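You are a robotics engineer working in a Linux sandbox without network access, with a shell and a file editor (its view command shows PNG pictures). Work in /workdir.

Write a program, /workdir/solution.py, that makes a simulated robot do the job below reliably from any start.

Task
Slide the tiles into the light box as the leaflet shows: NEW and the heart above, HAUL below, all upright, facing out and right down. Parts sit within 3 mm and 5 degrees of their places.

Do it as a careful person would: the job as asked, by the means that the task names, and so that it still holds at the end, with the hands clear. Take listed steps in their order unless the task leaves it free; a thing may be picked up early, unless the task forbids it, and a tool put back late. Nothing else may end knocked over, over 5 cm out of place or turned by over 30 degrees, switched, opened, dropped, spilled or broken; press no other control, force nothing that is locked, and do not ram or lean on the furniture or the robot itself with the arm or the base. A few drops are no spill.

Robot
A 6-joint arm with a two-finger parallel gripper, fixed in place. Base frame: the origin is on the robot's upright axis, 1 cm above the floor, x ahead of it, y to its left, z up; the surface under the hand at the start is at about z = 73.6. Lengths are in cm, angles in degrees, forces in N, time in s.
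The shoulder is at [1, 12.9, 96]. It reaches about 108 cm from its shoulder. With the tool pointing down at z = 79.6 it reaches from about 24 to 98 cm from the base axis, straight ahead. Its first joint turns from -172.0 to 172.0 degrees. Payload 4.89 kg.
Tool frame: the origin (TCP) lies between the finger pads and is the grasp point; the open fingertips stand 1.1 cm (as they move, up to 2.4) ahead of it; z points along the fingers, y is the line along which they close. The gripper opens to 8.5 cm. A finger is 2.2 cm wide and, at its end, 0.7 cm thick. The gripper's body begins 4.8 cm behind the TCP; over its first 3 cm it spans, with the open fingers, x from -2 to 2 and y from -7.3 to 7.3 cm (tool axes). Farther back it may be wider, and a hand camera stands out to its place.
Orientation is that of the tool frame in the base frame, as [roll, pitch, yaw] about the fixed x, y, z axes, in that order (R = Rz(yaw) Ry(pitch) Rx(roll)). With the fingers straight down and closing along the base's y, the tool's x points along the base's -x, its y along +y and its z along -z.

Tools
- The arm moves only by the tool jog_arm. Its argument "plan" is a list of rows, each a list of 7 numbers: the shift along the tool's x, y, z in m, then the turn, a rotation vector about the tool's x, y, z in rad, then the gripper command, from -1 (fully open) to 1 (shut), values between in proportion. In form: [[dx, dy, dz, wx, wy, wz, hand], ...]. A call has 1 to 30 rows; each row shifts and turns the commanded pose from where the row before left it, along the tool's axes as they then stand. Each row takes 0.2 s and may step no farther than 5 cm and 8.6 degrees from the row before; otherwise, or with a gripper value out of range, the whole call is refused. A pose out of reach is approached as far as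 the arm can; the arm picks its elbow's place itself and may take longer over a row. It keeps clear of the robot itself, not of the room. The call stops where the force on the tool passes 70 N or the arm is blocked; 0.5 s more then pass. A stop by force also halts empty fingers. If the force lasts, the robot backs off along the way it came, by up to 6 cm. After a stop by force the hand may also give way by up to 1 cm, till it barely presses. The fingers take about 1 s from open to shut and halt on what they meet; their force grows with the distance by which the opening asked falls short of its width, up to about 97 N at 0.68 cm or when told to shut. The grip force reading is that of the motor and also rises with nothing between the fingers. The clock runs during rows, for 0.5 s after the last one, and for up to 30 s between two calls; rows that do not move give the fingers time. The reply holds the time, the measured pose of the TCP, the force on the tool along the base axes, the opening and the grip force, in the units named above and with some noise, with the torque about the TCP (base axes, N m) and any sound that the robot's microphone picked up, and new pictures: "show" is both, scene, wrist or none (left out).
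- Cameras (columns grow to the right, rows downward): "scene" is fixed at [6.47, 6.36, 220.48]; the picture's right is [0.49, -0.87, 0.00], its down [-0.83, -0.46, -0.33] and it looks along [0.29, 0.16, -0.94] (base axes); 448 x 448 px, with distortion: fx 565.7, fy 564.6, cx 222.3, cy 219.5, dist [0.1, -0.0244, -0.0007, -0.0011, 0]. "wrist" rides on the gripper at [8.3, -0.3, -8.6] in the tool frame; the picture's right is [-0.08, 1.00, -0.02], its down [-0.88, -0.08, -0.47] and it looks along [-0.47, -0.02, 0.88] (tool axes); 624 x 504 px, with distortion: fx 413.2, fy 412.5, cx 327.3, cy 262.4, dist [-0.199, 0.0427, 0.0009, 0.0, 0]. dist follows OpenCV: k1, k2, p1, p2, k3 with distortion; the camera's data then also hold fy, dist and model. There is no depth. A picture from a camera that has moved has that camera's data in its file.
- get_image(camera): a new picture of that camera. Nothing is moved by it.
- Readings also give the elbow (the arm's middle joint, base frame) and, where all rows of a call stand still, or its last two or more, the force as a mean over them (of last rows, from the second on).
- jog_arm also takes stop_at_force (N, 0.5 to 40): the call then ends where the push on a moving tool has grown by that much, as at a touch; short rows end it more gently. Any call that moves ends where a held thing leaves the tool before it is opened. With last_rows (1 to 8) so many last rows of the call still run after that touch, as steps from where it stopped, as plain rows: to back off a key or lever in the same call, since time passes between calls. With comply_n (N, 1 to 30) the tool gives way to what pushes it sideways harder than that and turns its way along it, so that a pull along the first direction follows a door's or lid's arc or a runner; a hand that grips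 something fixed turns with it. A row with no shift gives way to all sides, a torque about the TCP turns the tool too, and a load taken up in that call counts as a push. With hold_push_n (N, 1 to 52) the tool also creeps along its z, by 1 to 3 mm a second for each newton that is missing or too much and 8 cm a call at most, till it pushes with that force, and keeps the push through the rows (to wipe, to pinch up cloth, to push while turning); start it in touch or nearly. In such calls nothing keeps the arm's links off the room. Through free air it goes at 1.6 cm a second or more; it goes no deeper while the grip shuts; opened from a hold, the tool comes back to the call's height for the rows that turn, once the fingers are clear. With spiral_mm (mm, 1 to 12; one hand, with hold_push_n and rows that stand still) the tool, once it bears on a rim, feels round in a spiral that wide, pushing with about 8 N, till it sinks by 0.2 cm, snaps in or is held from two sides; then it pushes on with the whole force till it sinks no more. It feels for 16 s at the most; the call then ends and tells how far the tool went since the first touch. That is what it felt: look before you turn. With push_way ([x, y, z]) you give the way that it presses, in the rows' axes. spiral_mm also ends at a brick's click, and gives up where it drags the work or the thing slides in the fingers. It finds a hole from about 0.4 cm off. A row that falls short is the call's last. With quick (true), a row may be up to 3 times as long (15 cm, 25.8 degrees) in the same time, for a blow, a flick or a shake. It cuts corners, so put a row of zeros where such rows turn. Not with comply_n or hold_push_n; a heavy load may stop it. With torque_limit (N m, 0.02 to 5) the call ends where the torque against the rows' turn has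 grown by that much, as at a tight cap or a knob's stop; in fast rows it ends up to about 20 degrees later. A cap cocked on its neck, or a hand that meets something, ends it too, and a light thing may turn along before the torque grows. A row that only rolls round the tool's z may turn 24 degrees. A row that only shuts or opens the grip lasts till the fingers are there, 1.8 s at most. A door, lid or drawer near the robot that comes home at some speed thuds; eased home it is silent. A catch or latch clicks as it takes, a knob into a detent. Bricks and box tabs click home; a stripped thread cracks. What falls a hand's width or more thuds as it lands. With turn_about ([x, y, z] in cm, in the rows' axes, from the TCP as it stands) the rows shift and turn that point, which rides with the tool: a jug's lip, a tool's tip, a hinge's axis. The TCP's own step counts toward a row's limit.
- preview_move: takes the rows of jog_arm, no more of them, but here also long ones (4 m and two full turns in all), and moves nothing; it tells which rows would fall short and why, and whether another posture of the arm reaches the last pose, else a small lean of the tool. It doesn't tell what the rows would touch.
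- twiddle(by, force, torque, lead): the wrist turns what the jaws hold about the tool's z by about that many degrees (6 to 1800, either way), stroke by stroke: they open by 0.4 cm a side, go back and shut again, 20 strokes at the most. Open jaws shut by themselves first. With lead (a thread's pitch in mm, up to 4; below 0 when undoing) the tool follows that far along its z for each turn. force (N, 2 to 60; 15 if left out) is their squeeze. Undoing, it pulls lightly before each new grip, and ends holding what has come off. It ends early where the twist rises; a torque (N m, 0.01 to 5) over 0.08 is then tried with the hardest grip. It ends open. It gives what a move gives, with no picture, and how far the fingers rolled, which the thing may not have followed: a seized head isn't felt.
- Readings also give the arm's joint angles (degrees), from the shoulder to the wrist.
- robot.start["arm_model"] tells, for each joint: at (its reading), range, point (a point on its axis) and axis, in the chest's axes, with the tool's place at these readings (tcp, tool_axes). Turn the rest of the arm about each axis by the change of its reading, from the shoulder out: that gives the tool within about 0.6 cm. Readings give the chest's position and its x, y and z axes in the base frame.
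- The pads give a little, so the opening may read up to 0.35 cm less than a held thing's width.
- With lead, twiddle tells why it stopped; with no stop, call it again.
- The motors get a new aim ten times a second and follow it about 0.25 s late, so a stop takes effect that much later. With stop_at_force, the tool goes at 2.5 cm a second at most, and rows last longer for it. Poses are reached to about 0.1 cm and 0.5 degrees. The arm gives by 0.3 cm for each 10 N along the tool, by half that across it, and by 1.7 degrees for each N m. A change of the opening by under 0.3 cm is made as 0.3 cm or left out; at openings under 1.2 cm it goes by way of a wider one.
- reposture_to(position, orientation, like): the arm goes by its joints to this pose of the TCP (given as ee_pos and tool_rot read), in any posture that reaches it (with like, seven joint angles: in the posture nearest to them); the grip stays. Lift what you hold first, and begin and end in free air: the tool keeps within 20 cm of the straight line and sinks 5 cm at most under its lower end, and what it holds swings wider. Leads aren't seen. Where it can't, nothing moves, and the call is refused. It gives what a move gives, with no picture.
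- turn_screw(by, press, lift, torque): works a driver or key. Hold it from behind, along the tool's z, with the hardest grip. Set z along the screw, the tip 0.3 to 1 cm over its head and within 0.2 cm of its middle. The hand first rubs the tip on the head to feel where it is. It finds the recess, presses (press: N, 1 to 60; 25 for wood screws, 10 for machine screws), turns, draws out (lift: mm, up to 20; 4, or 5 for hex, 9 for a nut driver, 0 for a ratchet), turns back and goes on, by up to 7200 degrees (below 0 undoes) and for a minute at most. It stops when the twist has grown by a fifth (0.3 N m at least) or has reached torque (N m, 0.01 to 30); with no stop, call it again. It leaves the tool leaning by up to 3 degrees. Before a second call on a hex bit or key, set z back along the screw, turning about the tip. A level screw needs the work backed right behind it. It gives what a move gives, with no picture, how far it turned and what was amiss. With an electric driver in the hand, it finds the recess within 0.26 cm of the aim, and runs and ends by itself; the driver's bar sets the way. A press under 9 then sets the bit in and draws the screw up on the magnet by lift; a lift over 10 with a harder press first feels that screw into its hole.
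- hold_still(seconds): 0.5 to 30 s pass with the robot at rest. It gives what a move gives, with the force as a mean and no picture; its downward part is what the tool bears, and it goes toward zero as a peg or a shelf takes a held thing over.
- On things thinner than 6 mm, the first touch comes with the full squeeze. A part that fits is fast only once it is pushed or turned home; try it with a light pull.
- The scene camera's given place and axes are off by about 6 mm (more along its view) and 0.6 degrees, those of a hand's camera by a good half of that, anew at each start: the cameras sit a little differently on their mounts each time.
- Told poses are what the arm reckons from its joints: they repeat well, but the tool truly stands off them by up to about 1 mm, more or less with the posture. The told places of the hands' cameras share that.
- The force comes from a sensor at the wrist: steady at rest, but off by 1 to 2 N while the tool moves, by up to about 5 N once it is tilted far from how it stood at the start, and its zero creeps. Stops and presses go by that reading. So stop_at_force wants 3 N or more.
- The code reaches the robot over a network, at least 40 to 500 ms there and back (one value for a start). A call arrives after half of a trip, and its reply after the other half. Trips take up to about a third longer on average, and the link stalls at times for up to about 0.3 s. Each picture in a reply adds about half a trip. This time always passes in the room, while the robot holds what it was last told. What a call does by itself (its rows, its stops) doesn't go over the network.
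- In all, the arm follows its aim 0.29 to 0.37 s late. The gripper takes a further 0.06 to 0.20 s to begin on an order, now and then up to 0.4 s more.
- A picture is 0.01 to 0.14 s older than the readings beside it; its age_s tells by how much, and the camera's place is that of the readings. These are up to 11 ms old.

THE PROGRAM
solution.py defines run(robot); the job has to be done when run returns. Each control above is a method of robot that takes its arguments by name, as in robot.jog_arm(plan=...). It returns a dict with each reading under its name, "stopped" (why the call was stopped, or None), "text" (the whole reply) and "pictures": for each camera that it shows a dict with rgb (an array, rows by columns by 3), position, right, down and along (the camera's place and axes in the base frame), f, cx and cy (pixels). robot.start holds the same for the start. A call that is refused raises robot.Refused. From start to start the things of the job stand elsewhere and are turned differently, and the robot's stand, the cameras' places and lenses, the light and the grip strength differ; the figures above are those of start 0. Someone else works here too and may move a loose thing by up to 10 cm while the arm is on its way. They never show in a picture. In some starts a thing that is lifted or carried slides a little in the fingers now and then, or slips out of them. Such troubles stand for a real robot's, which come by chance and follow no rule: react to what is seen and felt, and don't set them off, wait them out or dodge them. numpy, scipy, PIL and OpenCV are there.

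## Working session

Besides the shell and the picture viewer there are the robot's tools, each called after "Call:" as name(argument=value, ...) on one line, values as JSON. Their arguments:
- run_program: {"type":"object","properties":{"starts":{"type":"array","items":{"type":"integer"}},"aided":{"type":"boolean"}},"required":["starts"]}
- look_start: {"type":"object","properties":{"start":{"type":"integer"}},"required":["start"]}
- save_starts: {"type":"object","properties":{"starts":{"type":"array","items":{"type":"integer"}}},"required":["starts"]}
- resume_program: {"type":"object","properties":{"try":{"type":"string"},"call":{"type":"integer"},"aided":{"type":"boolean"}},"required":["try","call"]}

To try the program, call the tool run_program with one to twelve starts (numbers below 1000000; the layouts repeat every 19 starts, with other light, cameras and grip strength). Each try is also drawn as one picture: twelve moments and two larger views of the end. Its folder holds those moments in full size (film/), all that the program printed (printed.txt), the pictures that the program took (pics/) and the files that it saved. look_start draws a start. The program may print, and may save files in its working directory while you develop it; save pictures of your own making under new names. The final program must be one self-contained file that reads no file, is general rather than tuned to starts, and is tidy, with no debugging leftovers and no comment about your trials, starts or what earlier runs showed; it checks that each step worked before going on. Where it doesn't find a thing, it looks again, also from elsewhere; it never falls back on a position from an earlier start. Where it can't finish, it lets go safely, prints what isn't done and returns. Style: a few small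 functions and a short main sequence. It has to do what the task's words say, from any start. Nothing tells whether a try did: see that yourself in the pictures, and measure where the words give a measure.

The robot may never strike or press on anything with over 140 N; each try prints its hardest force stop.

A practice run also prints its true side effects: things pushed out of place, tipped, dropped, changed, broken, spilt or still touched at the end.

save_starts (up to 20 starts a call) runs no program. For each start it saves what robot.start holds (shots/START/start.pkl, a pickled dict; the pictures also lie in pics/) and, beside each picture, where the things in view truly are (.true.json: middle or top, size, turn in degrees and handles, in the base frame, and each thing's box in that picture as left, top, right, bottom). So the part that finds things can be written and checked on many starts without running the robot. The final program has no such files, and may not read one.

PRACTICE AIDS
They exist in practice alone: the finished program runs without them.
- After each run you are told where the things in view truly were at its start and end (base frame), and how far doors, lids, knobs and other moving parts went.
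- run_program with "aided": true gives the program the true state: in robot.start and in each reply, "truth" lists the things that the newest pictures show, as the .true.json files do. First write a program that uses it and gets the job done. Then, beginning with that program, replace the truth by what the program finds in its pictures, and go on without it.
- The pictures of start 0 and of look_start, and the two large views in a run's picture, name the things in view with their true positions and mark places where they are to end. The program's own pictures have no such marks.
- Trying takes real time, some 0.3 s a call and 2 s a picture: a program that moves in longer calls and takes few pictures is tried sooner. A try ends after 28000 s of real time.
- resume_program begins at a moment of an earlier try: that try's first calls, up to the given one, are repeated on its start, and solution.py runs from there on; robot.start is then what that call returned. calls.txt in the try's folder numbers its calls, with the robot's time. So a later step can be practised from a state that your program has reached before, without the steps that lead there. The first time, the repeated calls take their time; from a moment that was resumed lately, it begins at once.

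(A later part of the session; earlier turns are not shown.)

```bash
cd /workdir && cat src/c_arm.py src/d_find.py
```

```text
from b_see import *


# ---------------------------------------------------------------- the arm

class Arm:
    """Moves the hand, and what it holds, round the things that the scene knows."""

    def __init__(self, robot, scene):
        model, chest = robot.start['arm_model'], np.array(robot.start['chest position'])
        joints = [i for i, (low, high) in enumerate(model['range']) if high > low]
        self.zero, self.limits, self.axes = (np.array(model[key], float)[joints] for key in ('at', 'range', 'axis'))
        self.limits += (10, -10)
        self.limits[1, 0] = -13  # leaning farther back, the upper arm nears the robot's body
        self.pivots, self.home = np.array(model['point'])[joints] + chest, place(*(model['tcp'] + chest))
        self.home[:3, :3] = np.transpose(model['tool_axes'])
        self.robot, self.scene, self.held = robot, scene, None
        self.note(robot.start)
        self.aim, self.opening = self.pose, 8.5
        self.camera = apply(inv(self.pose), [robot.start['pictures']['wrist']['position']])[0]

    def note(self, reply):
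        self.pose, self.width = place(*reply['ee_pos'], *reply['tool_rot'][::-1]), reply['gripper_width']

    def hand(self, width):
        tip, (x, y, z) = fingertip(width), self.camera
        fingers = [(-half, half, side * width / 2, side * (width / 2 + thick), tip - back, tip - front)
                   for side in (-1, 1) for half, thick, front, back in ((1.1, 0.8, 0, 2), (1.2, 1.5, 2, 4), (2, 3.6, 4, 6.5))]
        return Body(fingers + [(-2.1, 2.1, -7.3, 7.3, -8, tip - 6.5), (-4.2, 4.2, -6, 6, -18, -7),
                               (2, x + 3, y - 3, y + 3, z - 5, z + 1.2)], 1)

    def chain(self, angles):
        """The tool's pose and each joint's pivot and axis at these joint angles."""
        moved, pivots, axes = np.eye(4), [], []
        for pivot, axis, angle in zip(self.pivots, self.axes, np.radians(angles - self.zero)):
            pivots.append(moved[:3, :3] @ pivot + moved[:3, 3])
            axes.append(moved[:3, :3] @ axis)
            moved[:3, :3] = moved[:3, :3] @ cv2.Rodrigues(axis * angle)[0]
            moved[:3, 3] = pivots[-1] - moved[:3, :3] @ pivot
        return moved @ self.home, np.array(pivots), np.array(axes)

    def solve(self, pose):
        """Joint angles for a pose of the tool, and whether they reach it within their limits."""
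        swing = bearing(pose[:, 3]) - 10
        angles = np.array([swing, 10, 85, 95, 90, wrap(swing + 90 - bearing(pose[:, 1]))])
        for _ in range(16):
            tool, pivots, axes = self.chain(angles)
            error = np.r_[(pose - tool)[:3, 3] / 30, cv2.Rodrigues(pose[:3, :3] @ tool[:3, :3].T)[0][:, 0]]
            if abs(error).max() < 1e-3:
                return angles, np.all((self.limits[:, 0] < angles) & (angles < self.limits[:, 1]))
            rates = np.c_[np.cross(axes, tool[:3, 3] - pivots) / 30, axes]
            change = np.degrees(np.linalg.solve(rates @ rates.T + 1e-4 * np.eye(6), rates @ error))
            angles += change * min(1, 20 / abs(change).max())
            angles[2], angles[5] = max(angles[2], 5), wrap(angles[5])
        return angles, False

    def clears(self, pose, parts, things, margin):
        """Whether the tool can take this pose with its parts and the wrist clear of the things."""
        angles, reached = self.solve(pose)
        return reached and all(
            thing.distance(self.chain(angles)[1][2:]).min() > 7
            and all(part.at(pose @ part.pose).gap(thing) > margin for part in parts) for thing in things)

    def line(self, start, goal, step):
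        """Poses along a straight line, spinning the way round that the last joint allows."""
        first, last = self.solve(start)[0], self.solve(goal)[0]
        spin = wrap(bearing(goal[:, 1]) - bearing(start[:, 1]))
        spin += 360 * round((last[0] - last[5] - first[0] + first[5] - spin) / 360)
        lean, shift = turn_of(inv(start) @ place(yaw=-spin) @ goal), (goal - start)[:3, 3]
        count = int(max(norm(shift) / step, (abs(spin) + np.degrees(norm(lean))) / 8)) + 1
        share = np.minimum(np.arange(1, count + 2) / count, 1)
        poses = place(yaw=spin * share) @ start
        poses[:, :3, :3] = poses[:, :3, :3] @ Rotation.from_rotvec(np.outer(share, lean)).as_matrix()
        poses[:, :3, 3] = start[:3, 3] + np.outer(share, shift)
        return poses

    def follow(self, poses, **options):
        """Run through the poses; False if a touch or a limit ends it early."""
        steps = inv(np.concatenate([[self.aim], poses[:-1]])) @ poses
        rows = np.c_[steps[:, :3, 3] / 100, turn_of(steps), np.full(len(steps), 1 - self.opening / 4.25)].round(7)
        for first in range(0, len(rows), 30):
            reply = self.robot.jog_arm(plan=rows[first:first + 30].tolist(), **options)
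            self.note(reply)
            short = reply['stopped'] or 'out of reach' in reply['text']
            self.aim = self.pose if short else poses[first:first + 30][-1]
            if self.held and (self.width < self.opening + 0.1 or 'left the tool' in reply['text']):
                self.scene.sink(self.let_go())
                raise Setback('the tile is not in the fingers')
            if short:
                return False
        return True

    def go(self, goal, step=2, **options):
        return self.follow(self.line(self.aim, goal, step), **options)

    def trim(self):
        """Take out what the measured pose lacks of the aim."""
        goal, self.aim = self.aim, self.pose
        self.go(goal)

    def jaws(self, opening):
        self.opening = opening
        self.go(self.aim)

    def let_go(self):
        """Open the jaws and draw them back. The tile is a loose one again."""
        tile, self.held = self.held.at(self.pose @ self.held.pose), None
        self.scene.tiles.append(tile)
        self.jaws(min(self.width + PLAY, 8.5))
        self.go(place(z=2) @ self.aim @ place(z=-6))
        return tile

    def above(self, pose):
        """A pose at travelling height over this one, nearer in or farther out if it has to be."""
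        rise = max(self.scene.room.pose[2, 3] + 28 - pose[2, 3], 0)
        raised = [place(*(out * unit(pose[:2, 3])), rise) @ pose for out in (0, -3, 3, -6, -9)]
        return next((high for high in raised if self.solve(high)[1]), raised[0])

    def route(self, goal):
        """A free path to the goal: straight, over the top, or by way of the middle of the arm's reach."""
        parts = [self.hand(max(self.opening, self.width))] + ([self.held] if self.held else [])
        ends = [self.above(self.aim), self.above(goal)]
        hubs = [place(*(62 * unit(end[:2, 3])), end[2, 3], bearing(end[:, 1]) - 90, 180) for end in ends]
        for stops in ([], ends, [ends[0], *hubs, ends[1]])[bool(self.held):]:
            poses = np.concatenate([self.line(a, b, 4) for a, b in zip([self.aim, *stops], [*stops, goal])])
            margins = np.minimum(0.25 * norm((poses - self.aim)[:, :3, 3], axis=1) - 0.5, 1.2)
            if all(self.clears(pose, parts, self.scene.things(), margin) for pose, margin in zip(poses[1:], margins[1:])):
                return poses
        return None

    def travel(self, goal):
        poses = self.route(goal)
        if poses is None or not self.follow(poses):
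            raise Setback('the way is not free')

    def picture(self):
        self.go(self.aim)
        return View(self.robot.get_image(camera='wrist')['pictures']['wrist'], self.hand(self.width).at(self.pose))

    def look(self, target, wish, subject=None, face=None):
        """A list with a picture of the target from about target + wish, or an empty one if there is no such view."""
        azimuth, polar, scale, yaw = grid(range(0, 360, 15), range(2, 60, 6), (0.85, 1, 1.3), range(0, 360, 30)).T
        back = place(yaw=azimuth, pitch=polar)[:, :3, 2]
        eyes, poses = target + back * scale[:, None] * norm(wish), place(yaw=yaw, pitch=180)
        gaze = poses[:, :3, :3] @ unit(np.array([-0.35, 0, 1]))
        lean = np.arccos(np.clip(-(gaze * back).sum(1), -1, 1))
        poses[:, :3, :3] = Rotation.from_rotvec(unit(np.cross(back, gaze)) * lean[:, None]).as_matrix() @ poses[:, :3, :3]
        poses[:, :3, 3] = eyes - poses[:, :3, :3] @ self.camera
        off = norm(eyes - target - wish, axis=1)
        cost = off + 8 * lean + abs(wrap(yaw + 90 - bearing(self.aim[:, 1]))) / 60
        usable = (off < 1.2 * norm(wish)) & (lean < 0.8) & (face is None or legible(face, eyes))
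        for spot in target + grid((-1, 1), (-1, 1), 0.5) if face is None else apply(face, grid((-1.5, 1.5), -0.2, (-1.5, 1.5))):
            usable &= ~np.any([thing.hides(spot, eyes) for thing in self.scene.things(subject)], 0)
        self.opening, hand = 8.5, [self.hand(8.5)]
        for pose in poses[usable][np.argsort(cost[usable])]:
            if self.clears(pose, hand, self.scene.things(), 2) and (path := self.route(pose)) is not None:
                return [self.picture()] if self.follow(path) else []
        return []
from c_arm import *


# ---------------------------------------------------------------- finding things

class Scene:
    """What has been found so far."""

    def __init__(self):
        self.room = self.leaflet = self.box = None
        self.tiles, self.seated = [], []

    def complete(self):
        return len(self.tiles) + len(self.seated) >= len(GLYPHS)

    def seat(self, letter):
        return self.box.pose @ SEATS[letter]

    def sink(self, tile):
        """Expect a falling tile on whatever is under it."""
        while tile.pose[2, 3] > self.room.pose[2, 3] + 3.7 and min(tile.gap(self.box), tile.gap(self.leaflet)) > 0:
            tile.pose = place(z=-0.2) @ tile.pose

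    def things(self, but=None):
        seated = [TILE.at(self.seat(letter)) for letter in self.seated]
        return [thing for thing in (self.room, self.leaflet, self.box, *self.tiles, *seated) if thing not in (None, but)]


def find_one(name, model, face, colour, views, poses, give, others):
    """The best supported placing of a model, starting from these poses."""
    def accept(pose):
        body = model.at(pose)
        fit(body, views, others, give, (14, 9, 5, 3))
        return body

    found = [body for _, body in zip(range(3), search(face, colour, views, [], poses, give, 7, accept, 1))]
    if not found:
        raise Setback(f'the {name} is not in sight')
    return max(found, key=lambda body: support(body, views, others))


def find_fixtures(scene, views):
    """Find the board, which places the furniture, and the leaflet and the light box."""
    spots = place(*grid(range(35, 90, 2), range(5, 70, 2), 75, range(-75, -10, 4)).T)
    board = find_one('board', BOARD, BOARD_RIM, 'pink', views, spots, (1.5, 1.5, 1, 2, 0, 0), []).pose
    spots = board @ place(*grid(range(-40, 42, 2), range(-36, 14, 2), 0, range(0, 360, 12)).T)
    box = find_one('light box', BOX, BOX_RIM, 'black', views, spots, (1, 1, 1, 5, 0, 0), [])
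    spots = board @ place(*grid(np.arange(-45, 45, 1.5), np.arange(-15, 9, 1.5), 0.6, range(-20, 21, 5), 0, -30).T)
    leaflet = find_one('leaflet', SHEET, LEAFLET_RIM, 'white', views, spots, (0.7, 0.7, 0.2, 1, 0, 0), [box])
    scene.room, scene.leaflet, scene.box = ROOM.at(board), LEAFLET.at(leaflet.pose), box


def measure(scene, tile, views):
    """Fit a tile to the views and square it up if it stands or lies level. False unless two views show it."""
    trial, others = tile.at(tile.pose), scene.things(tile)
    fit(trial, views, others, (0.5, 0.5, 0.3, 4, 2, 2), (8, 5, 3))
    roll, pitch, yaw = Rotation.from_matrix(trial.pose[:3, :3]).as_euler('xyz', degrees=True)
    pitch, roll = (90 * round(angle / 90) if abs(wrap(4 * angle)) < 10 else angle for angle in (pitch, roll))
    trial.pose = place(*trial.pose[:3, 3], yaw, pitch, roll)
    fit(trial, views, others, (0.3, 0.3, 0.3, 0, 0, 0), (3, 2))
    if support(trial, views, others) < 0.7 or sum(support(trial, [view], others) > 0.6 for view in views) < 2:
        return False
    tile.pose = trial.pose
    return True


def name_tile(scene, tile, views):
    """Read the tile's letter if these views or its earlier ones show it, and turn its pose to match."""
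    tile.views = tile.views + views
    readings = [(score - handicap, letter, tile.pose @ flip)
                for flip, handicap in ((place(), 0), (place(yaw=180), 0), (place(pitch=180), 0.06), (place(roll=180), 0.06))
                for score, letter, _ in read(tile.pose @ flip, tile.views, scene.things(tile))[:1]]
    score, letter, pose = max(readings, key=lambda reading: reading[0], default=(0, None, None))
    if score > 0.8:
        tile.letter, tile.pose = letter, pose


def find_tiles(scene, views, points, turns):
    """Add the tiles that the views show with their upper part at one of the points, in about one of the turns."""
    def accept(pose):
        tile = TILE.at(pose)
        if measure(scene, tile, views) and scene.leaflet.distance(tile.pose[None, :3, 3])[0] > 0.6 \
                and all(tile.gap(thing) > -0.4 and thing.distance(tile.pose[None, :3, 3])[0] > 0 for thing in scene.things()) \
                and all(norm((tile.pose - thing.pose)[:3, 3]) > 1.5 for thing in scene.things()):
            return tile

    foot = np.r_[points.mean(0)[:2], scene.room.pose[2, 3]]
    points = points[np.all([thing.distance(points) > (0 if thing in (scene.room, scene.box) else 0.6) for thing in scene.things()], 0)]
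    votes = [view.sees(points, scene.things()) * view.lookup(view.colour('white'), view.project(points)) for view in views]
    points = points[(np.sum(votes, 0) > 1.5) & (np.sum(np.less(votes, -0.5), 0) <= len(views) // 6)]
    poses = np.reshape([place(*point) @ turns for point in points], (-1, 4, 4))
    for tile in search(TILE_RIM, 'white', views, scene.things(), poses, (0.5, 0.5, 0.3, 7, 3, 3), 3, accept, 15):
        if tile.pose[2, 2] < 0.9 and tile.pose[:3, 2] @ (tile.pose[:3, 3] - foot) < 0:
            tile.pose = tile.pose @ place(pitch=180)  # a fallen tile's top points away from where it stood
        name_tile(scene, tile, views)
        scene.tiles.append(tile)
        if scene.complete():
            break


def look_round(arm, scene, spot, subject):
    """Look at a spot till the subject is measured. Failing that, forget tiles that are gone and find new ones."""
    views = []
    for wish in ((9, -13, 21), (-9, -13, 21), (0, -20, 28), (0, 4, 32)):
        views += arm.look(spot, scene.room.pose[:3, :3] @ wish, subject)
        if subject and len(views) > 1 and measure(scene, subject, views):
            return name_tile(scene, subject, views)
    for tile in list(scene.tiles):
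        in_view = sum(view.sees(apply(tile.pose, TILE_RIM[2]), scene.things(tile)).all() for view in views) > 2
        if tile is subject or in_view and not measure(scene, tile, views):
            scene.tiles.remove(tile)
    if views and not scene.complete():
        ticks = np.arange(-14, 14.1, 0.8)
        points = grid(spot[0] + ticks, spot[1] + ticks, scene.room.pose[2, 3] + np.arange(-0.65, 18, 0.9))
        points = points[(points[:, 2] < scene.room.pose[2, 3] + 8) | (scene.box.distance(points) < 2.5)]
        leans = place(0, 0, 0, *grid(range(0, 360, 15), 0, (5, 25, 50, 72, 90)).T)
        find_tiles(scene, views, points, np.concatenate([leans @ place(z=-2.6), leans @ place(-2.6, 0, -1.5, 0, 90)]))


def survey(arm, scene):
    """Look along the desk and round the box, calibrate the camera on the box and find the standing tiles."""
    for radius in (51, 54, 52):
        arm.opening, views = 8.5, []
        for pose in place(6, 0, 109, (13, 31, 49, 67, 85)) @ place(radius, pitch=162):
            arm.travel(pose) if scene.room else arm.go(pose, 4)
            views.append(arm.picture())
        pixels = np.concatenate([view.rgb[::4, ::4].reshape(-1, 3) for view in views])
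        View.white = np.median(pixels[pixels.min(1) >= np.percentile(pixels.min(1), 94)], 0)
        find_fixtures(scene, views)
        box, others = scene.box, scene.things(scene.box)[2:]
        close = [view for wish in ((0, -16, 24), (15, -6, 23), (0, 0, 27), (-15, -6, 23))
                 for view in arm.look(box.pose[:3, 3] + (0, 0, 9), box.pose[:3, :3] @ wish, box)]
        fit(box, views + close, others, (1, 1, 1, 3, 1, 1), (24, 16, 10, 6, 3, 2), calibrate=True)
        if len(close) > 2 and all(support(box, [view], others) > 0.55 for view in close):
            break
        View.mount = np.eye(4)
    else:
        raise Setback('the light box could not be measured')
    find_fixtures(scene, views + close)
    scene.box, scene.tiles, board = box, [], scene.room.pose
    views += close + [view for spot in apply(board, grid((44, 30, -35), -3, 4))
                      for view in arm.look(spot, board[:3, :3] @ (0, -20, 28))]
    points = apply(board, grid(np.arange(-58, 58, 0.7), np.arange(-40, 17, 0.7), 6.2))
    find_tiles(scene, views, points, place(z=-2.6, yaw=range(0, 180, 15)))
```

```bash
cd /workdir && cat src/e_job.py dev/wrap.py dev/lg.py dev/build.py dev/sub.py
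```

```text
from d_find import *


# ---------------------------------------------------------------- the job

def choose(arm, scene, letter):
    """The tile with this letter, reading unread tiles from their other side; else an unread one that is no spare."""
    def letters():
        return [tile.letter for tile in scene.tiles]

    for tile in scene.tiles:
        for face in (tile.pose, tile.pose @ place(yaw=180)):
            if tile.letter or letter in letters():
                break
            if all(score > 0.4 for score, _, _ in read(face, tile.views, scene.things(tile))[:1]):
                views = arm.look(face[:3, 3], (0, 0, 17) - 14 * face[:3, 1], tile, face)
                for other in scene.tiles:
                    name_tile(scene, other, views)
    spares_known = set(GLYPHS) <= {*SEATS, *letters()}
    unread = [tile for tile in scene.tiles if not tile.letter and (spares_known or tile.pose[2, 2] < 0.9)]
    unread.sort(key=lambda tile: tile.pose[2, 2])
    return next(iter([tile for tile in scene.tiles if tile.letter == letter] + unread), None)


def locate(arm, scene, letter):
    """The tile to take for this letter, freshly measured. Searches the desk from the hand outward if need be."""
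    spots = list(apply(scene.room.pose, grid(range(-45, 46, 18), (-5, -28), 2)))
    for _ in range(len(spots)):
        tile = choose(arm, scene, letter)
        spots.sort(key=lambda spot: norm(spot - arm.aim[:3, 3]))
        look_round(arm, scene, tile.pose[:3, 3] if tile else spots.pop(0), tile)
        if tile in scene.tiles and tile.letter in (letter, None):
            return tile
    raise Setback('the tile is not in sight')


def grips():
    """Ways to hold a tile, best first: (width, pose of the tool in the tile's frame). The first two suit the slots."""
    for lean, yaw in grid((0, 20, -20, 30, -30, 38, -38, 45, -45, 90, -90, 135, -135), (0, 180)):
        tip = place(pitch=lean)[:3, 2] * (1, 0, 1.6)
        yield 0.3, place(*tip, 0, lean) @ place(0, 0, fingertip(0.3), yaw, 180)
    for width, turn, end in ((5, 0, 2), (7.2, 90, 1.2)):
        for lean, side, along, yaw in grid((45, 55, 90, 70, 110, 135), (1, -1), (end, 0, -end), (90, 270)):
            depth = 0.5 - 1.1 * abs(np.cos(np.radians(lean)))
            yield width, place(pitch=turn) @ place(0, side * depth, along, 0, 0, side * lean) @ place(0, 0, fingertip(width), yaw, 180)


def rests(arm, scene, width, tool, stances):
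    """Yield the poses on free parts of the desk in which a tile so held can be left."""
    for x, yaw in grid((20, 36, -30, 4), (0, 180, 30, 210, 330, 150, 60, 240, 300, 120, 90, 270)):
        for rest in scene.room.pose @ place(x, -27, -0.9, yaw) @ stances:
            if (rest @ tool)[2, 2] < -0.55 and all(TILE.at(rest).gap(thing) > 5 for thing in scene.things()[1:]) \
                    and all(arm.clears(rest @ tool @ place(z=-back), [arm.hand(width + PLAY)], scene.things(), -0.1) for back in (0, 7)):
                yield rest


def plans(arm, scene, tile):
    """Yield (width, tool, to_slot): grips that lead to the tile's slot, then those that lead to the desk."""
    def usable(grip):
        grasp, hand = tile.pose @ grip[1], [arm.hand(grip[0] + PLAY)]
        return grasp[2, 2] < -0.55 and all(arm.clears(pose, hand, scene.things(tile), 0)
                                           for pose in (grasp, grasp @ place(z=-7), place(z=3) @ grasp))

    for width, tool in filter(usable, islice(grips(), 2 if tile.letter else 0)):
        if arm.solve(scene.seat(tile.letter) @ tool)[1]:
            yield width, tool, True
    for stances in RESTS:
        for width, tool in filter(usable, grips()):
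            for _ in islice(rests(arm, scene, width, tool, stances), 1):
                yield width, tool, False


def pick(arm, scene, tile):
    """Lift the tile, with another grip after each miss. True if it is held fit for its slot."""
    options = list(islice(plans(arm, scene, tile), 1 + 2 * tile.misses))
    if not options:
        raise Setback('the tile is out of reach')
    width, tool, to_slot = options[-1]
    tile.misses += 1
    arm.jaws(width + PLAY)
    arm.travel(tile.pose @ tool @ place(z=-7))
    view = arm.picture()
    if not measure(scene, tile, tile.views[-3:] + [view]) or support(tile, [view], scene.things(tile)) < 0.3:
        raise Setback('the tile is not where it was')
    grasp = tile.pose @ tool
    arm.go(grasp @ place(z=-3.5))
    arm.trim()
    arm.go(grasp @ place(z=0.2), 0.3, stop_at_force=5)
    if norm((arm.aim - grasp)[:3, 3]) > 0.9:
        arm.go(grasp @ place(z=-7))
        raise Setback('the fingers met something')
    arm.go(arm.aim @ place(z=-0.2))
    arm.jaws(max(width - 0.5, 0))
    scene.tiles.remove(tile)
    arm.held = TILE.at(inv(tool))
    arm.held.letter = tile.letter
    arm.go(place(z=3) @ arm.aim, 1)
    return to_slot


def measure_in_hand(arm):
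    """See how a tile that is held by its edges sits between the fingers."""
    views, tile = [arm.picture()], TILE.at(arm.pose @ arm.held.pose)
    fit(tile, views, [], (0.2, 0.5, 0.5, 2, 1, 5), (30, 20, 12, 6, 3))
    if support(tile, views, []) > 0.55:
        arm.held.pose = inv(arm.pose) @ tile.pose


def put_down(arm, scene):
    """Leave the held tile on the desk, as nearly upright as the grip allows."""
    for stances in RESTS:
        for rest in rests(arm, scene, arm.width, inv(arm.held.pose), stances):
            if (path := arm.route(place(z=2.5) @ rest @ inv(arm.held.pose))) is not None and arm.follow(path):
                if arm.width > 1:
                    measure_in_hand(arm)
                arm.go(place(z=1.8) @ rest @ inv(arm.held.pose))
                arm.trim()
                arm.go(place(z=-2.8) @ arm.aim, 0.15, stop_at_force=4)
                return arm.let_go()
    raise Setback('there is no room to put the tile down')


def track_box(arm, scene):
    """Follow small shifts of the box. False if it isn't about where it was."""
    views, others, trial = [arm.picture()], scene.things(scene.box)[2:], BOX.at(scene.box.pose)
    fit(trial, views, others, (0.1, 0.1, 0, 0.3, 0, 0), (8, 5, 3))
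    if support(trial, views, others) < 0.55:
        return False
    scene.box.pose = trial.pose
    return True


def insert(arm, scene, letter):
    """Feel the held tile into its slot, lower it as far as the hand can go and let it slide home."""
    def at(depth, right=0, back=-0.2):
        return scene.seat(letter) @ place(right, back, SLOT_DEPTH - depth) @ inv(arm.held.pose)

    arm.travel(arm.above(at(-3)))
    depths = np.arange(-2, 1.7, 0.2)
    for right, back in grid((0, 0.25, -0.25), (-0.2, -0.32, -0.06)):
        if not track_box(arm, scene):
            break
        arm.go(at(-2.2, right, back))
        arm.trim()
        if arm.follow(at(depths, right, back + 0.15 * ramp(depths, 0.6, 1.4)), stop_at_force=9):
            arm.go(at(4.8 if SEATS[letter][2, 3] > 10 else 2.1, right, back + 0.15), 0.4, stop_at_force=9)
            if not track_box(arm, scene):
                break
            return scene.tiles.remove(arm.let_go())
        arm.go(at(-2.2, right, back))
    arm.go(arm.above(arm.aim))
    raise Setback('the slot is not where it was')


def unseated(arm, scene, letters):
    """Those of the letters that don't show upright in their windows, at the height of a tile that is right down."""
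    def shows(letter):
        readings = read(scene.seat(letter), views, [])
        return any(score > 0.75 and shown == letter and rise < 0.21 for score, shown, rise in readings[:1])

    for wish in ((0, -21, 19), (9, -19, 19), (-9, -19, 19)):
        views = arm.look(scene.box.pose[:3, 3] + (0, 0, 9), scene.box.pose[:3, :3] @ wish, scene.box) if letters else []
        letters = [letter for letter in letters if not shows(letter)]
    return letters


def fit_tile(arm, scene, letter):
    for _ in range(12):
        try:
            if arm.held:
                put_down(arm, scene)
                survey(arm, scene)
            if not pick(arm, scene, locate(arm, scene, letter)):
                put_down(arm, scene)
                continue
            insert(arm, scene, letter)
            if not unseated(arm, scene, [letter]):
                return scene.seated.append(letter)
        except Setback as reason:
            print(f'{letter}: {reason}')
            if 'sight' in str(reason):
                break
    raise Setback(f'{letter} could not be fitted')


def run(robot):
    scene = Scene()
    arm = Arm(robot, scene)
    try:
        survey(arm, scene)
        for letter in SEATS:
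            fit_tile(arm, scene, letter)
        print('Not seated:', unseated(arm, scene, list(SEATS)))
    except (Setback, robot.Refused) as reason:
        print(f'Stopped: {reason}. Not done:', *[letter for letter in SEATS if letter not in scene.seated])


# ================================================================ dev wrapper
import pickle as _pk, inspect as _ins, time as _time, traceback as _tb
_LOG, _OUT, _S, _run = [], open('trace.txt', 'w'), {'t': 0}, run
np.set_printoptions(suppress=True, precision=2, linewidth=200)
def _p(*a):
    print('%6.1f %4d' % (_S['t'], len(_LOG)), *a, file=_OUT, flush=True)
def _f(P):
    if P is None: return None
    sc = _S.get('scene')
    if sc is not None and sc.room is not None: P = inv(sc.room.pose) @ P
    return np.round(np.r_[P[:3, 3], Rotation.from_matrix(P[:3, :3]).as_euler('xyz', degrees=True)], 2)
class _Robot:
    def __init__(s, r): s.r, s.start, s.Refused = r, r.start, r.Refused; _LOG.append(dict(r.start, tag='start'))
    def __getattr__(s, name):
        def call(**kw):
            tag = '/'.join(f.function for f in _ins.stack(0)[1:][::-1] if f.filename == __file__ and f.function not in ('run', 'g', 'follow', '<listcomp>', 'fit_tile'))
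            kw = _hook(s.r, tag, name, kw)
            r = getattr(s.r, name)(**kw); _S['t'] = r.get('t', _S['t']); _S['truth'] = r.get('truth') or _S.get('truth', [])
            q = dict(r, tag=tag, mount=View.mount, white=View.white); q['pictures'] = {k: dict(v, rgb=cv2.imencode('.png', v['rgb'])[1]) for k, v in r['pictures'].items()}
            sc = _S.get('scene')
            if r['pictures'] and sc.room: q['scene'] = dict(room=sc.room.pose, leaflet=sc.leaflet.pose, box=sc.box.pose, tiles=[(t.letter, t.pose) for t in sc.tiles], seated=list(sc.seated))
            if 'ee_pos' in r: _p('     ', tag, len(kw['plan']), r['ee_pos'], r['tool_rot'], r['wrist_force'], r['gripper_width'], (r['stopped'] or '')[:50], r.get('sound', ''), r.get('out of reach, approached as far as the arm can', ''))
            else: _p('      PIC', tag, *['%s%s y%d t%d' % (t['name'].split()[-2], _f(place(*t['centre']))[:3], t['yaw'], t['tilt']) for t in r.get('truth', []) if 'tile' in t['name'] and t.get('tilt', 0) > 1])
            _LOG.append(q)
            return r
        return call
def _hook(robot, tag, name, kw): return kw
def _trace(name, fmt):
    f = globals()[name]
    def g(*a, **k):
        t0 = _time.process_time(); r = f(*a, **k); _p(name, fmt(r, *a), '[%.0fs]' % (_time.process_time() - t0)); return r
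    globals()[name] = g
_tl = lambda sc: ' '.join('%s(%.1f,%.1f,%.1f)' % (t.letter, *_f(t.pose)[:3]) for t in sc.tiles)
_trace('measure', lambda r, sc, t, v: (r, t.letter, _f(t.pose), [round(float(support(t, [x], sc.things(t))), 2) for x in v]))
_trace('survey', lambda r, a, sc: (_f(sc.box.pose), _f(sc.leaflet.pose), View.mount[:3, 3], _tl(sc)))
_trace('look_round', lambda r, a, sc, *_: _tl(sc))
_trace('choose', lambda r, a, sc, l: (l, r and r.letter))
_plans = plans
def plans(a, sc, t):
    for r in _plans(a, sc, t):
        _p('plan', t.letter, _f(t.pose), r[2], r[0], r[1][:3, 2], r[1][:3, 3]); yield r
for _n in ('insert', 'unseated'): _trace(_n, lambda r, *a: (r, a[2:]))
_read = read
def read(*a):
    r = _read(*a)
    if _ins.stack(0)[1].function == 'shows': _p('read', [(round(float(x[0]), 2), x[1], round(x[2], 2)) for x in r[:2]])
    return r
_support = support
def support(*a):
    r = _support(*a)
    if _ins.currentframe().f_back.f_code.co_name == 'track_box': _p('boxsup', round(r, 2), (inv(_S['scene'].box.pose) @ a[0].pose)[:3, 3])
    if _ins.currentframe().f_back.f_code.co_name == 'measure_in_hand': _p('inhand', round(r, 2), _f(a[0].pose))
    return r
_init = Scene.__init__
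def _i(s): _init(s); _S['scene'] = s
Scene.__init__ = _i
_sb = Setback.__init__
Setback.__init__ = lambda s, m: (_p('SETBACK', m), Exception.__init__(s, m))[1]
def run(robot):
    try: _run(_Robot(robot))
    except Exception: _p(_tb.format_exc()); print(_tb.format_exc()[-1200:])
    finally: _pk.dump(_LOG, open('log.pkl', 'wb')); print('t', _S['t'], 'calls', len(_LOG), 'cpu', round(_time.process_time()), 'MB', __import__('resource').getrusage(0).ru_maxrss // 1000, _S['scene'].seated)
import sys,pickle,time,glob,types,re,os
sys.path[:0]=['/workdir/src','/workdir/dev']
from e_job import *
import d_find,e_job,b_see,c_arm
from mont import mont
np.set_printoptions(suppress=True,linewidth=170,precision=2,legacy='1.25')
class Log:
    def __init__(s,run):
        s.run=run; s.L=pickle.load(open('/workdir/runs/'+run+'/log.pkl','rb'))
        s.arm=Arm(types.SimpleNamespace(start=s.L[0]),Scene())
        s.pics=[i for i,r in enumerate(s.L) if i and r['pictures']]
    def tagged(s,pat): return [i for i in s.pics if re.search(pat,s.L[i]['tag'])]
    def view(s,i):
        r=s.L[i]; s.arm.note(r if 'ee_pos' in r else s.L[i-1]); p=dict(r['pictures']['wrist']); p['rgb']=cv2.imdecode(p['rgb'],1)
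        v=View(p,s.arm.hand(s.arm.width).at(s.arm.pose)); v.i=i; v.tag=r['tag']; View.mount,View.white=r['mount'],r['white']
        v.T={t['name']:t for t in r.get('truth',[]) if 'yaw' in t}
        return v
    def scene(s,i):
        d=s.L[i].get('scene'); sc=Scene()
        if not d: return sc
        sc.room,sc.leaflet,sc.box,sc.seated=ROOM.at(d['room']),LEAFLET.at(d['leaflet']),BOX.at(d['box']),d['seated']
        for l,p in d['tiles']: t=TILE.at(p); t.letter=l; sc.tiles.append(t)
        return sc
def draw(v,bodies,others=[],sc=1,crop=None):
    im=cv2.resize(v.lens['rgb'][...,::-1],None,fx=sc,fy=sc,interpolation=cv2.INTER_CUBIC if sc>1 else cv2.INTER_AREA)
    for b in bodies:
        local,px,nm,off=v.match(b,[o for o in others if o is not b],7)
        if len(local):
          for u,o in zip(v.project(apply(b.pose,local)),off): cv2.circle(im,tuple(np.int32(((u+.5)*sc-.5)*16)),14,(0,255,0) if abs(o)<1.6 else (0,0,255),-1,cv2.LINE_AA,4)
    if crop is not None:
        c=v.project(crop[0][None])[0]*sc; im=cv2.getRectSubPix(im,(int(crop[1]*sc),)*2,(float(c[0]),float(c[1])))
    im=im[::-1,::-1].copy(); cv2.putText(im,'%s %s'%(v.i,v.tag.replace('/picture','')[-25:]),(5,20),0,.5,(0,255,255),1); return im
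def tpose(t,dz=0): return place(*np.add(t['centre'],[0,0,dz]),t['yaw'])
def err(A,B):
    D=inv(A)@B; return np.round(np.r_[D[:3,3],np.degrees(turn_of(D))],2)
if __name__=='__main__':
    run,cols,sc,pat=sys.argv[1:5]; G=Log(run); ims=[]
    ids=[i for i in G.pics for a in pat.split(',') if int(a.split('-')[0])<=i<=int(a.split('-')[-1])] if pat[0].isdigit() else G.tagged(pat)
    for i in ids[:24]:
        v=G.view(i); S=G.scene(i); ims.append(draw(v,[] if sys.argv[5:] or not S.room else S.tiles+[S.box],S.things(),float(sc)))
    cv2.imwrite('/workdir/dev/a.png',mont(ims,int(cols)))
import sys,glob,re
s='\n'.join(re.sub(r'^from \w+ import \*\n\n','',open(f).read()) for f in sorted(glob.glob('/workdir/src/*.py')))
for extra in sys.argv[1:]: s+=open('/workdir/dev/%s.py'%extra).read()
open('/workdir/solution.py','w').write(s); print(s.count('\n'),'lines')
def sub(f,*pairs):
    f='/workdir/'+f; s=open(f).read()
    for a,b in zip(pairs[::2],pairs[1::2]):
        if isinstance(a,tuple):
            i=s.index(a[0]); j=s.index(a[1],i+1) if a[1] else len(s); s=s[:i]+b+s[j:]
        else:
            assert s.count(a)==1,(s.count(a),a); s=s.replace(a,b)
    open(f,'w').write(s)
```

```bash
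cd /workdir && ls runs | tail -12; grep -v '       ' runs/012_start5/trace.txt | cut -c1-220 | sed -n 1,400p | grep -v 'measure (False' | awk '/choose .*W/{f=1} f' | head -120
```

```text
011_start15
011_start17
011_start5
011_start8
012_start1
012_start10
012_start15
012_start17
012_start2
012_start3
012_start5
012_start8
 459.9  220 choose ('W', 'W') [0s]
 468.9  226 measure (True, 'W', array([ -42.25,   -6.54,    3.78,    0.  ,    0.  , -176.48]), [0.89, 0.89]) [0s]
 468.9  226 look_round heart(-34.0,-15.0,3.7) A(-27.0,-4.5,3.7) O(-35.0,-4.5,3.8) H(37.7,-8.6,3.7) T(46.4,-6.4,3.8) W(-42.2,-6.5,3.8) U(30.5,-6.4,3.7) L(-43.0,-12.9,3.7) [2s]
 468.9  226 plan W [ -42.25   -6.54    3.78    0.      0.   -176.48] True 0.3 [ 0.  0. -1.] [0. 0. 4.]
 477.5  230 measure (True, 'W', array([ -42.25,   -6.54,    3.79,    0.  ,    0.  , -176.25]), [0.0, 0.89, 0.89, 0.9]) [0s]
 494.9  239 SETBACK the tile is not in the fingers
 494.9  239 choose ('W', 'W') [0s]
 512.6  251 measure (True, 'heart', array([-34.03, -14.98,   3.81,   0.  ,   0.  , 179.94]), [0.89, 0.89, 0.89, 0.73]) [0s]
 512.6  251 measure (True, 'A', array([ -27.05,   -4.45,    3.75,    0.  ,    0.  , -179.73]), [0.86, 0.81, 0.77, 0.69]) [0s]
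 512.6  251 measure (True, 'L', array([-43.  , -13.16,   3.31,  -3.25,   0.  , 179.61]), [0.67, 0.64, 0.74, 0.7]) [0s]
 512.6  251 measure (True, None, array([ -42.28,   -9.38,    1.22,  104.92,    0.  , -179.77]), [0.81, 0.85, 0.86, 0.89]) [0s]
 512.6  251 look_round heart(-34.0,-15.0,3.8) A(-27.1,-4.5,3.8) O(-35.0,-4.5,3.8) H(37.7,-8.6,3.7) T(46.4,-6.4,3.8) U(30.5,-6.4,3.7) L(-43.0,-13.2,3.3) W(-42.3,-9.4,1.2) [18s]
 512.6  251 choose ('W', 'W') [0s]
 538.2  257 measure (True, 'W', array([-42.3 ,  -9.35,   1.18, -75.24,  -0.  , 179.91]), [0.84, 0.85]) [0s]
 538.2  257 look_round heart(-34.0,-15.0,3.8) A(-27.1,-4.5,3.8) O(-35.0,-4.5,3.8) H(37.7,-8.6,3.7) T(46.4,-6.4,3.8) U(30.5,-6.4,3.7) L(-43.0,-13.2,3.3) W(-42.3,-9.3,1.2) [2s]
 538.2  257 plan W [-42.3   -9.35   1.18 -75.24  -0.   179.91] False 5 [-0.    0.82 -0.57] [ 0.   -1.81 -0.82]
 543.8  261 measure (True, 'W', array([ -42.3 ,   -9.4 ,    1.18,  -76.46,    0.  , -179.95]), [0.88, 0.82, 0.85, 0.42]) [0s]
 568.7  271 inhand 0.84 [ 20.07 -26.55   3.84  -7.14   0.01   0.28]
 578.2  276 choose ('W', 'W') [0s]
 594.5  283 measure (True, 'W', array([ 19.88, -27.02,   2.84,   0.  ,   0.  ,  -0.76]), [0.84, 0.89]) [0s]
 594.5  283 look_round heart(-34.0,-15.0,3.8) A(-27.1,-4.5,3.8) O(-35.0,-4.5,3.8) H(37.7,-8.6,3.7) T(46.4,-6.4,3.8) U(30.5,-6.4,3.7) L(-43.0,-13.2,3.3) W(19.9,-27.0,2.8) [2s]
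 594.5  283 plan W [ 19.88 -27.02   2.84   0.     0.    -0.76] True 0.3 [ 0.  0. -1.] [0. 0. 4.]
 601.5  287 measure (True, 'W', array([ 19.88, -27.01,   2.82,   0.  ,   0.  ,  -0.76]), [0.84, 0.89, 0.9]) [0s]
 619.6  296 SETBACK the tile is not in the fingers
 619.6  296 choose ('W', 'W') [0s]
 638.0  308 measure (True, None, array([ -16.65,  -19.94,    0.77,   70.36,    0.  , -172.94]), [0.89, 0.85, 0.89, 0.88]) [0s]
 638.0  308 look_round heart(-34.0,-15.0,3.8) A(-27.1,-4.5,3.8) O(-35.0,-4.5,3.8) H(37.7,-8.6,3.7) T(46.4,-6.4,3.8) U(30.5,-6.4,3.7) L(-43.0,-13.2,3.3) W(-16.6,-19.9,0.8) [12s]
 638.0  308 choose ('W', 'W') [0s]
 656.5  314 measure (True, 'W', array([ -16.7 ,  -19.93,    0.69, -108.81,    0.  , -172.02]), [0.89, 0.89]) [0s]
 656.5  314 look_round heart(-34.0,-15.0,3.8) A(-27.1,-4.5,3.8) O(-35.0,-4.5,3.8) H(37.7,-8.6,3.7) T(46.4,-6.4,3.8) U(30.5,-6.4,3.7) L(-43.0,-13.2,3.3) W(-16.7,-19.9,0.7) [2s]
 656.5  314 plan W [ -16.7   -19.93    0.69 -108.81    0.   -172.02] False 5 [ 0.  1. -0.] [ 0.   -1.55  2.  ]
 666.7  318 measure (True, 'W', array([ -16.69,  -19.93,    0.67, -109.59,    0.  , -172.18]), [0.88, 0.89, 0.91, 0.84]) [0s]
 689.2  328 inhand 0.87 [ 19.96 -27.02   1.52 -89.87   1.04   0.14]
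 698.2  333 choose ('W', 'W') [0s]
 706.4  339 measure (True, 'W', array([ 19.89, -27.04,  -0.58, -90.  ,   0.  ,  -0.35]), [0.89, 0.89]) [0s]
 706.4  339 look_round heart(-34.0,-15.0,3.8) A(-27.1,-4.5,3.8) O(-35.0,-4.5,3.8) H(37.7,-8.6,3.7) T(46.4,-6.4,3.8) U(30.5,-6.4,3.7) L(-43.0,-13.2,3.3) W(19.9,-27.0,-0.6) [1s]
 706.4  339 plan W [ 19.89 -27.04  -0.58 -90.     0.    -0.35] False 5 [ 0.    0.71 -0.71] [ 0.   -1.73  3.45]
 713.3  343 measure (True, 'W', array([ 19.91, -27.08,  -0.59, -90.  ,   0.  ,  -0.29]), [0.89, 0.89, 0.89]) [0s]
 731.9  352 inhand 0.86 [ 19.95 -26.38   4.26   3.39  -0.1   -0.62]
 741.4  357 choose ('W', 'W') [0s]
 757.9  369 measure (True, None, array([  20.03,  -23.36,   -0.58,   90.  ,    0.  , -179.78]), [0.89, 0.89, 0.89, 0.89]) [0s]
 757.9  369 look_round heart(-34.0,-15.0,3.8) A(-27.1,-4.5,3.8) O(-35.0,-4.5,3.8) H(37.7,-8.6,3.7) T(46.4,-6.4,3.8) U(30.5,-6.4,3.7) L(-43.0,-13.2,3.3) W(20.0,-23.4,-0.6) [8s]
 757.9  369 choose ('W', 'W') [0s]
 772.5  375 measure (True, 'W', array([ 20.01, -23.29,  -0.55, -90.  ,   0.  ,   0.17]), [0.89, 0.89]) [0s]
 772.5  375 look_round heart(-34.0,-15.0,3.8) A(-27.1,-4.5,3.8) O(-35.0,-4.5,3.8) H(37.7,-8.6,3.7) T(46.4,-6.4,3.8) U(30.5,-6.4,3.7) L(-43.0,-13.2,3.3) W(20.0,-23.3,-0.6) [2s]
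 772.5  375 plan W [ 20.01 -23.29  -0.55 -90.     0.     0.17] False 5 [ 0.    0.71 -0.71] [ 0.   -1.73  3.45]
 779.0  379 measure (True, 'W', array([ 20.03, -23.34,  -0.57, -90.  ,   0.  ,   0.21]), [0.89, 0.89, 0.89, 0.89]) [0s]
 798.4  388 inhand 0.88 [ 19.98 -26.5    4.9    1.08  -1.     0.16]
 807.9  393 choose ('W', 'W') [0s]
 824.4  405 measure (True, None, array([ 20.  , -31.16,  -0.57,  90.  ,  -0.  ,  -0.05]), [0.89, 0.89, 0.89, 0.89]) [0s]
 824.4  405 look_round heart(-34.0,-15.0,3.8) A(-27.1,-4.5,3.8) O(-35.0,-4.5,3.8) H(37.7,-8.6,3.7) T(46.4,-6.4,3.8) U(30.5,-6.4,3.7) L(-43.0,-13.2,3.3) None(20.0,-31.2,-0.6) [8s]
 824.4  405 choose ('W', None) [1s]
 840.4  411 measure (True, None, array([ 19.99, -31.1 ,  -0.56,  90.  ,   0.  ,  -0.03]), [0.89, 0.89]) [0s]
 840.4  411 look_round heart(-34.0,-15.0,3.8) A(-27.1,-4.5,3.8) O(-35.0,-4.5,3.8) H(37.7,-8.6,3.7) T(46.4,-6.4,3.8) U(30.5,-6.4,3.7) L(-43.0,-13.2,3.3) None(20.0,-31.1,-0.6) [2s]
 840.4  411 plan None [ 19.99 -31.1   -0.56  90.     0.    -0.03] False 5 [ 0.   -0.71 -0.71] [0.   1.73 3.45]
 846.1  415 measure (True, None, array([ 19.99, -31.19,  -0.56,  90.  ,   0.  ,   0.04]), [0.89, 0.85, 0.78, 0.84]) [0s]
 862.3  424 SETBACK the tile is not in the fingers
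 868.3  427 choose ('W', None) [2s]
 885.3  439 measure (True, None, array([  20.78,  -32.16,   -0.57,   90.  ,    0.  , -150.46]), [0.89, 0.89, 0.89, 0.89]) [0s]
 885.3  439 look_round heart(-34.0,-15.0,3.8) A(-27.1,-4.5,3.8) O(-35.0,-4.5,3.8) H(37.7,-8.6,3.7) T(46.4,-6.4,3.8) U(30.5,-6.4,3.7) L(-43.0,-13.2,3.3) None(20.8,-32.2,-0.6) [8s]
 885.3  439 choose ('W', None) [1s]
 901.6  445 measure (True, None, array([ 20.78, -32.14,  -0.59,  90.  ,   0.  ,  29.37]), [0.89, 0.89]) [0s]
 901.6  445 look_round heart(-34.0,-15.0,3.8) A(-27.1,-4.5,3.8) O(-35.0,-4.5,3.8) H(37.7,-8.6,3.7) T(46.4,-6.4,3.8) U(30.5,-6.4,3.7) L(-43.0,-13.2,3.3) None(20.8,-32.1,-0.6) [2s]
 901.6  445 plan None [ 20.78 -32.14  -0.59  90.     0.    29.37] False 5 [ 0.   -0.71 -0.71] [0.   1.73 3.45]
 908.4  449 measure (True, None, array([ 20.79, -32.17,  -0.59,  90.  ,   0.  ,  29.52]), [0.89, 0.72, 0.89, 0.8]) [0s]
 925.7  458 SETBACK the tile is not in the fingers
 931.2  461 choose ('W', None) [2s]
 948.5  473 measure (True, None, array([ 19.87, -30.59,  -0.59,  90.  ,   0.  ,  29.42]), [0.89, 0.89, 0.89, 0.92]) [0s]
 948.5  473 look_round heart(-34.0,-15.0,3.8) A(-27.1,-4.5,3.8) O(-35.0,-4.5,3.8) H(37.7,-8.6,3.7) T(46.4,-6.4,3.8) U(30.5,-6.4,3.7) L(-43.0,-13.2,3.3) None(19.9,-30.6,-0.6) [8s]
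 948.5  473 choose ('W', None) [1s]
 964.4  479 measure (True, None, array([  19.85,  -30.52,   -0.64,   90.  ,    0.  , -150.68]), [0.89, 0.89]) [0s]
 964.4  479 look_round heart(-34.0,-15.0,3.8) A(-27.1,-4.5,3.8) O(-35.0,-4.5,3.8) H(37.7,-8.6,3.7) T(46.4,-6.4,3.8) U(30.5,-6.4,3.7) L(-43.0,-13.2,3.3) None(19.9,-30.5,-0.6) [1s]
 964.4  479 plan None [  19.85  -30.52   -0.64   90.      0.   -150.68] False 5 [-0.   -0.71 -0.71] [0.   1.73 3.45]
 971.7  483 measure (True, None, array([  19.88,  -30.59,   -0.57,   90.  ,    0.  , -150.47]), [0.92, 0.72, 0.89, 0.89]) [0s]
 996.7  493 inhand 0.87 [ 19.98 -27.46   4.95  -0.54   0.35   0.7 ]
1013.9  501 choose ('W', 'W') [2s]
1022.8  507 measure (True, 'W', array([  19.96,  -26.88,    2.85, -180.  ,    0.  ,  178.86]), [0.89, 0.89]) [0s]
1022.8  507 look_round heart(-34.0,-15.0,3.8) A(-27.1,-4.5,3.8) O(-35.0,-4.5,3.8) H(37.7,-8.6,3.7) T(46.4,-6.4,3.8) U(30.5,-6.4,3.7) L(-43.0,-13.2,3.3) W(20.0,-26.9,2.9) [1s]
1022.8  507 plan W [  19.96  -26.88    2.85 -180.      0.    178.86] False 5 [-0.    0.71  0.71] [ 0.   -1.73  0.55]
1029.5  511 measure (True, 'W', array([  19.95,  -26.87,    2.86, -180.  ,    0.  ,  178.82]), [0.89, 0.89, 0.89, 0.88]) [0s]
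1054.2  521 inhand 0.74 [ 19.95 -27.09   1.55 -88.32   0.96   0.46]
1063.0  526 choose ('W', 'W') [0s]
1079.0  533 measure (True, 'W', array([ 19.94, -26.9 ,  -0.6 , -90.  ,   0.  ,  -0.34]), [0.89, 0.89]) [0s]
1079.0  533 look_round heart(-34.0,-15.0,3.8) A(-27.1,-4.5,3.8) O(-35.0,-4.5,3.8) H(37.7,-8.6,3.7) T(46.4,-6.4,3.8) U(30.5,-6.4,3.7) L(-43.0,-13.2,3.3) W(19.9,-26.9,-0.6) [2s]
1079.0  533 plan W [ 19.94 -26.9   -0.6  -90.     0.    -0.34] False 5 [ 0.    0.71 -0.71] [ 0.   -1.73  3.45]
1085.5  537 measure (True, 'W', array([ 19.95, -26.97,  -0.59, -90.  ,   0.  ,  -0.11]), [0.82, 0.89, 0.89]) [0s]
1104.4  546 inhand 0.86 [ 20.04 -26.45   4.92   2.24  -0.35   0.58]
1113.8  551 choose ('W', 'W') [0s]
1130.1  563 measure (True, None, array([ 20.18, -23.38,  -0.6 ,  90.  ,   0.  ,  -0.97]), [0.89, 0.89, 0.89, 0.89]) [0s]
1130.1  563 look_round heart(-34.0,-15.0,3.8) A(-27.1,-4.5,3.8) O(-35.0,-4.5,3.8) H(37.7,-8.6,3.7) T(46.4,-6.4,3.8) U(30.5,-6.4,3.7) L(-43.0,-13.2,3.3) W(20.2,-23.4,-0.6) [7s]
1130.1  563 choose ('W', 'W') [0s]
1144.1  569 measure (True, 'W', array([ 20.18, -23.31,  -0.57, -90.  ,   0.  ,  -0.98]), [0.89, 0.89]) [0s]
1144.1  569 look_round heart(-34.0,-15.0,3.8) A(-27.1,-4.5,3.8) O(-35.0,-4.5,3.8) H(37.7,-8.6,3.7) T(46.4,-6.4,3.8) U(30.5,-6.4,3.7) L(-43.0,-13.2,3.3) W(20.2,-23.3,-0.6) [1s]
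1144.1  569 plan W [ 20.18 -23.31  -0.57 -90.     0.    -0.98] False 5 [ 0.    0.71 -0.71] [ 0.   -1.73  3.45]
1150.6  573 measure (True, 'W', array([ 20.2 , -23.38,  -0.57, -90.  ,   0.  ,  -0.92]), [0.89, 0.89, 0.89, 0.89]) [0s]
1169.3  582 inhand 0.85 [ 19.97 -26.47   4.89   2.35   0.34   0.36]
1178.7  587 SETBACK W could not be fitted
```

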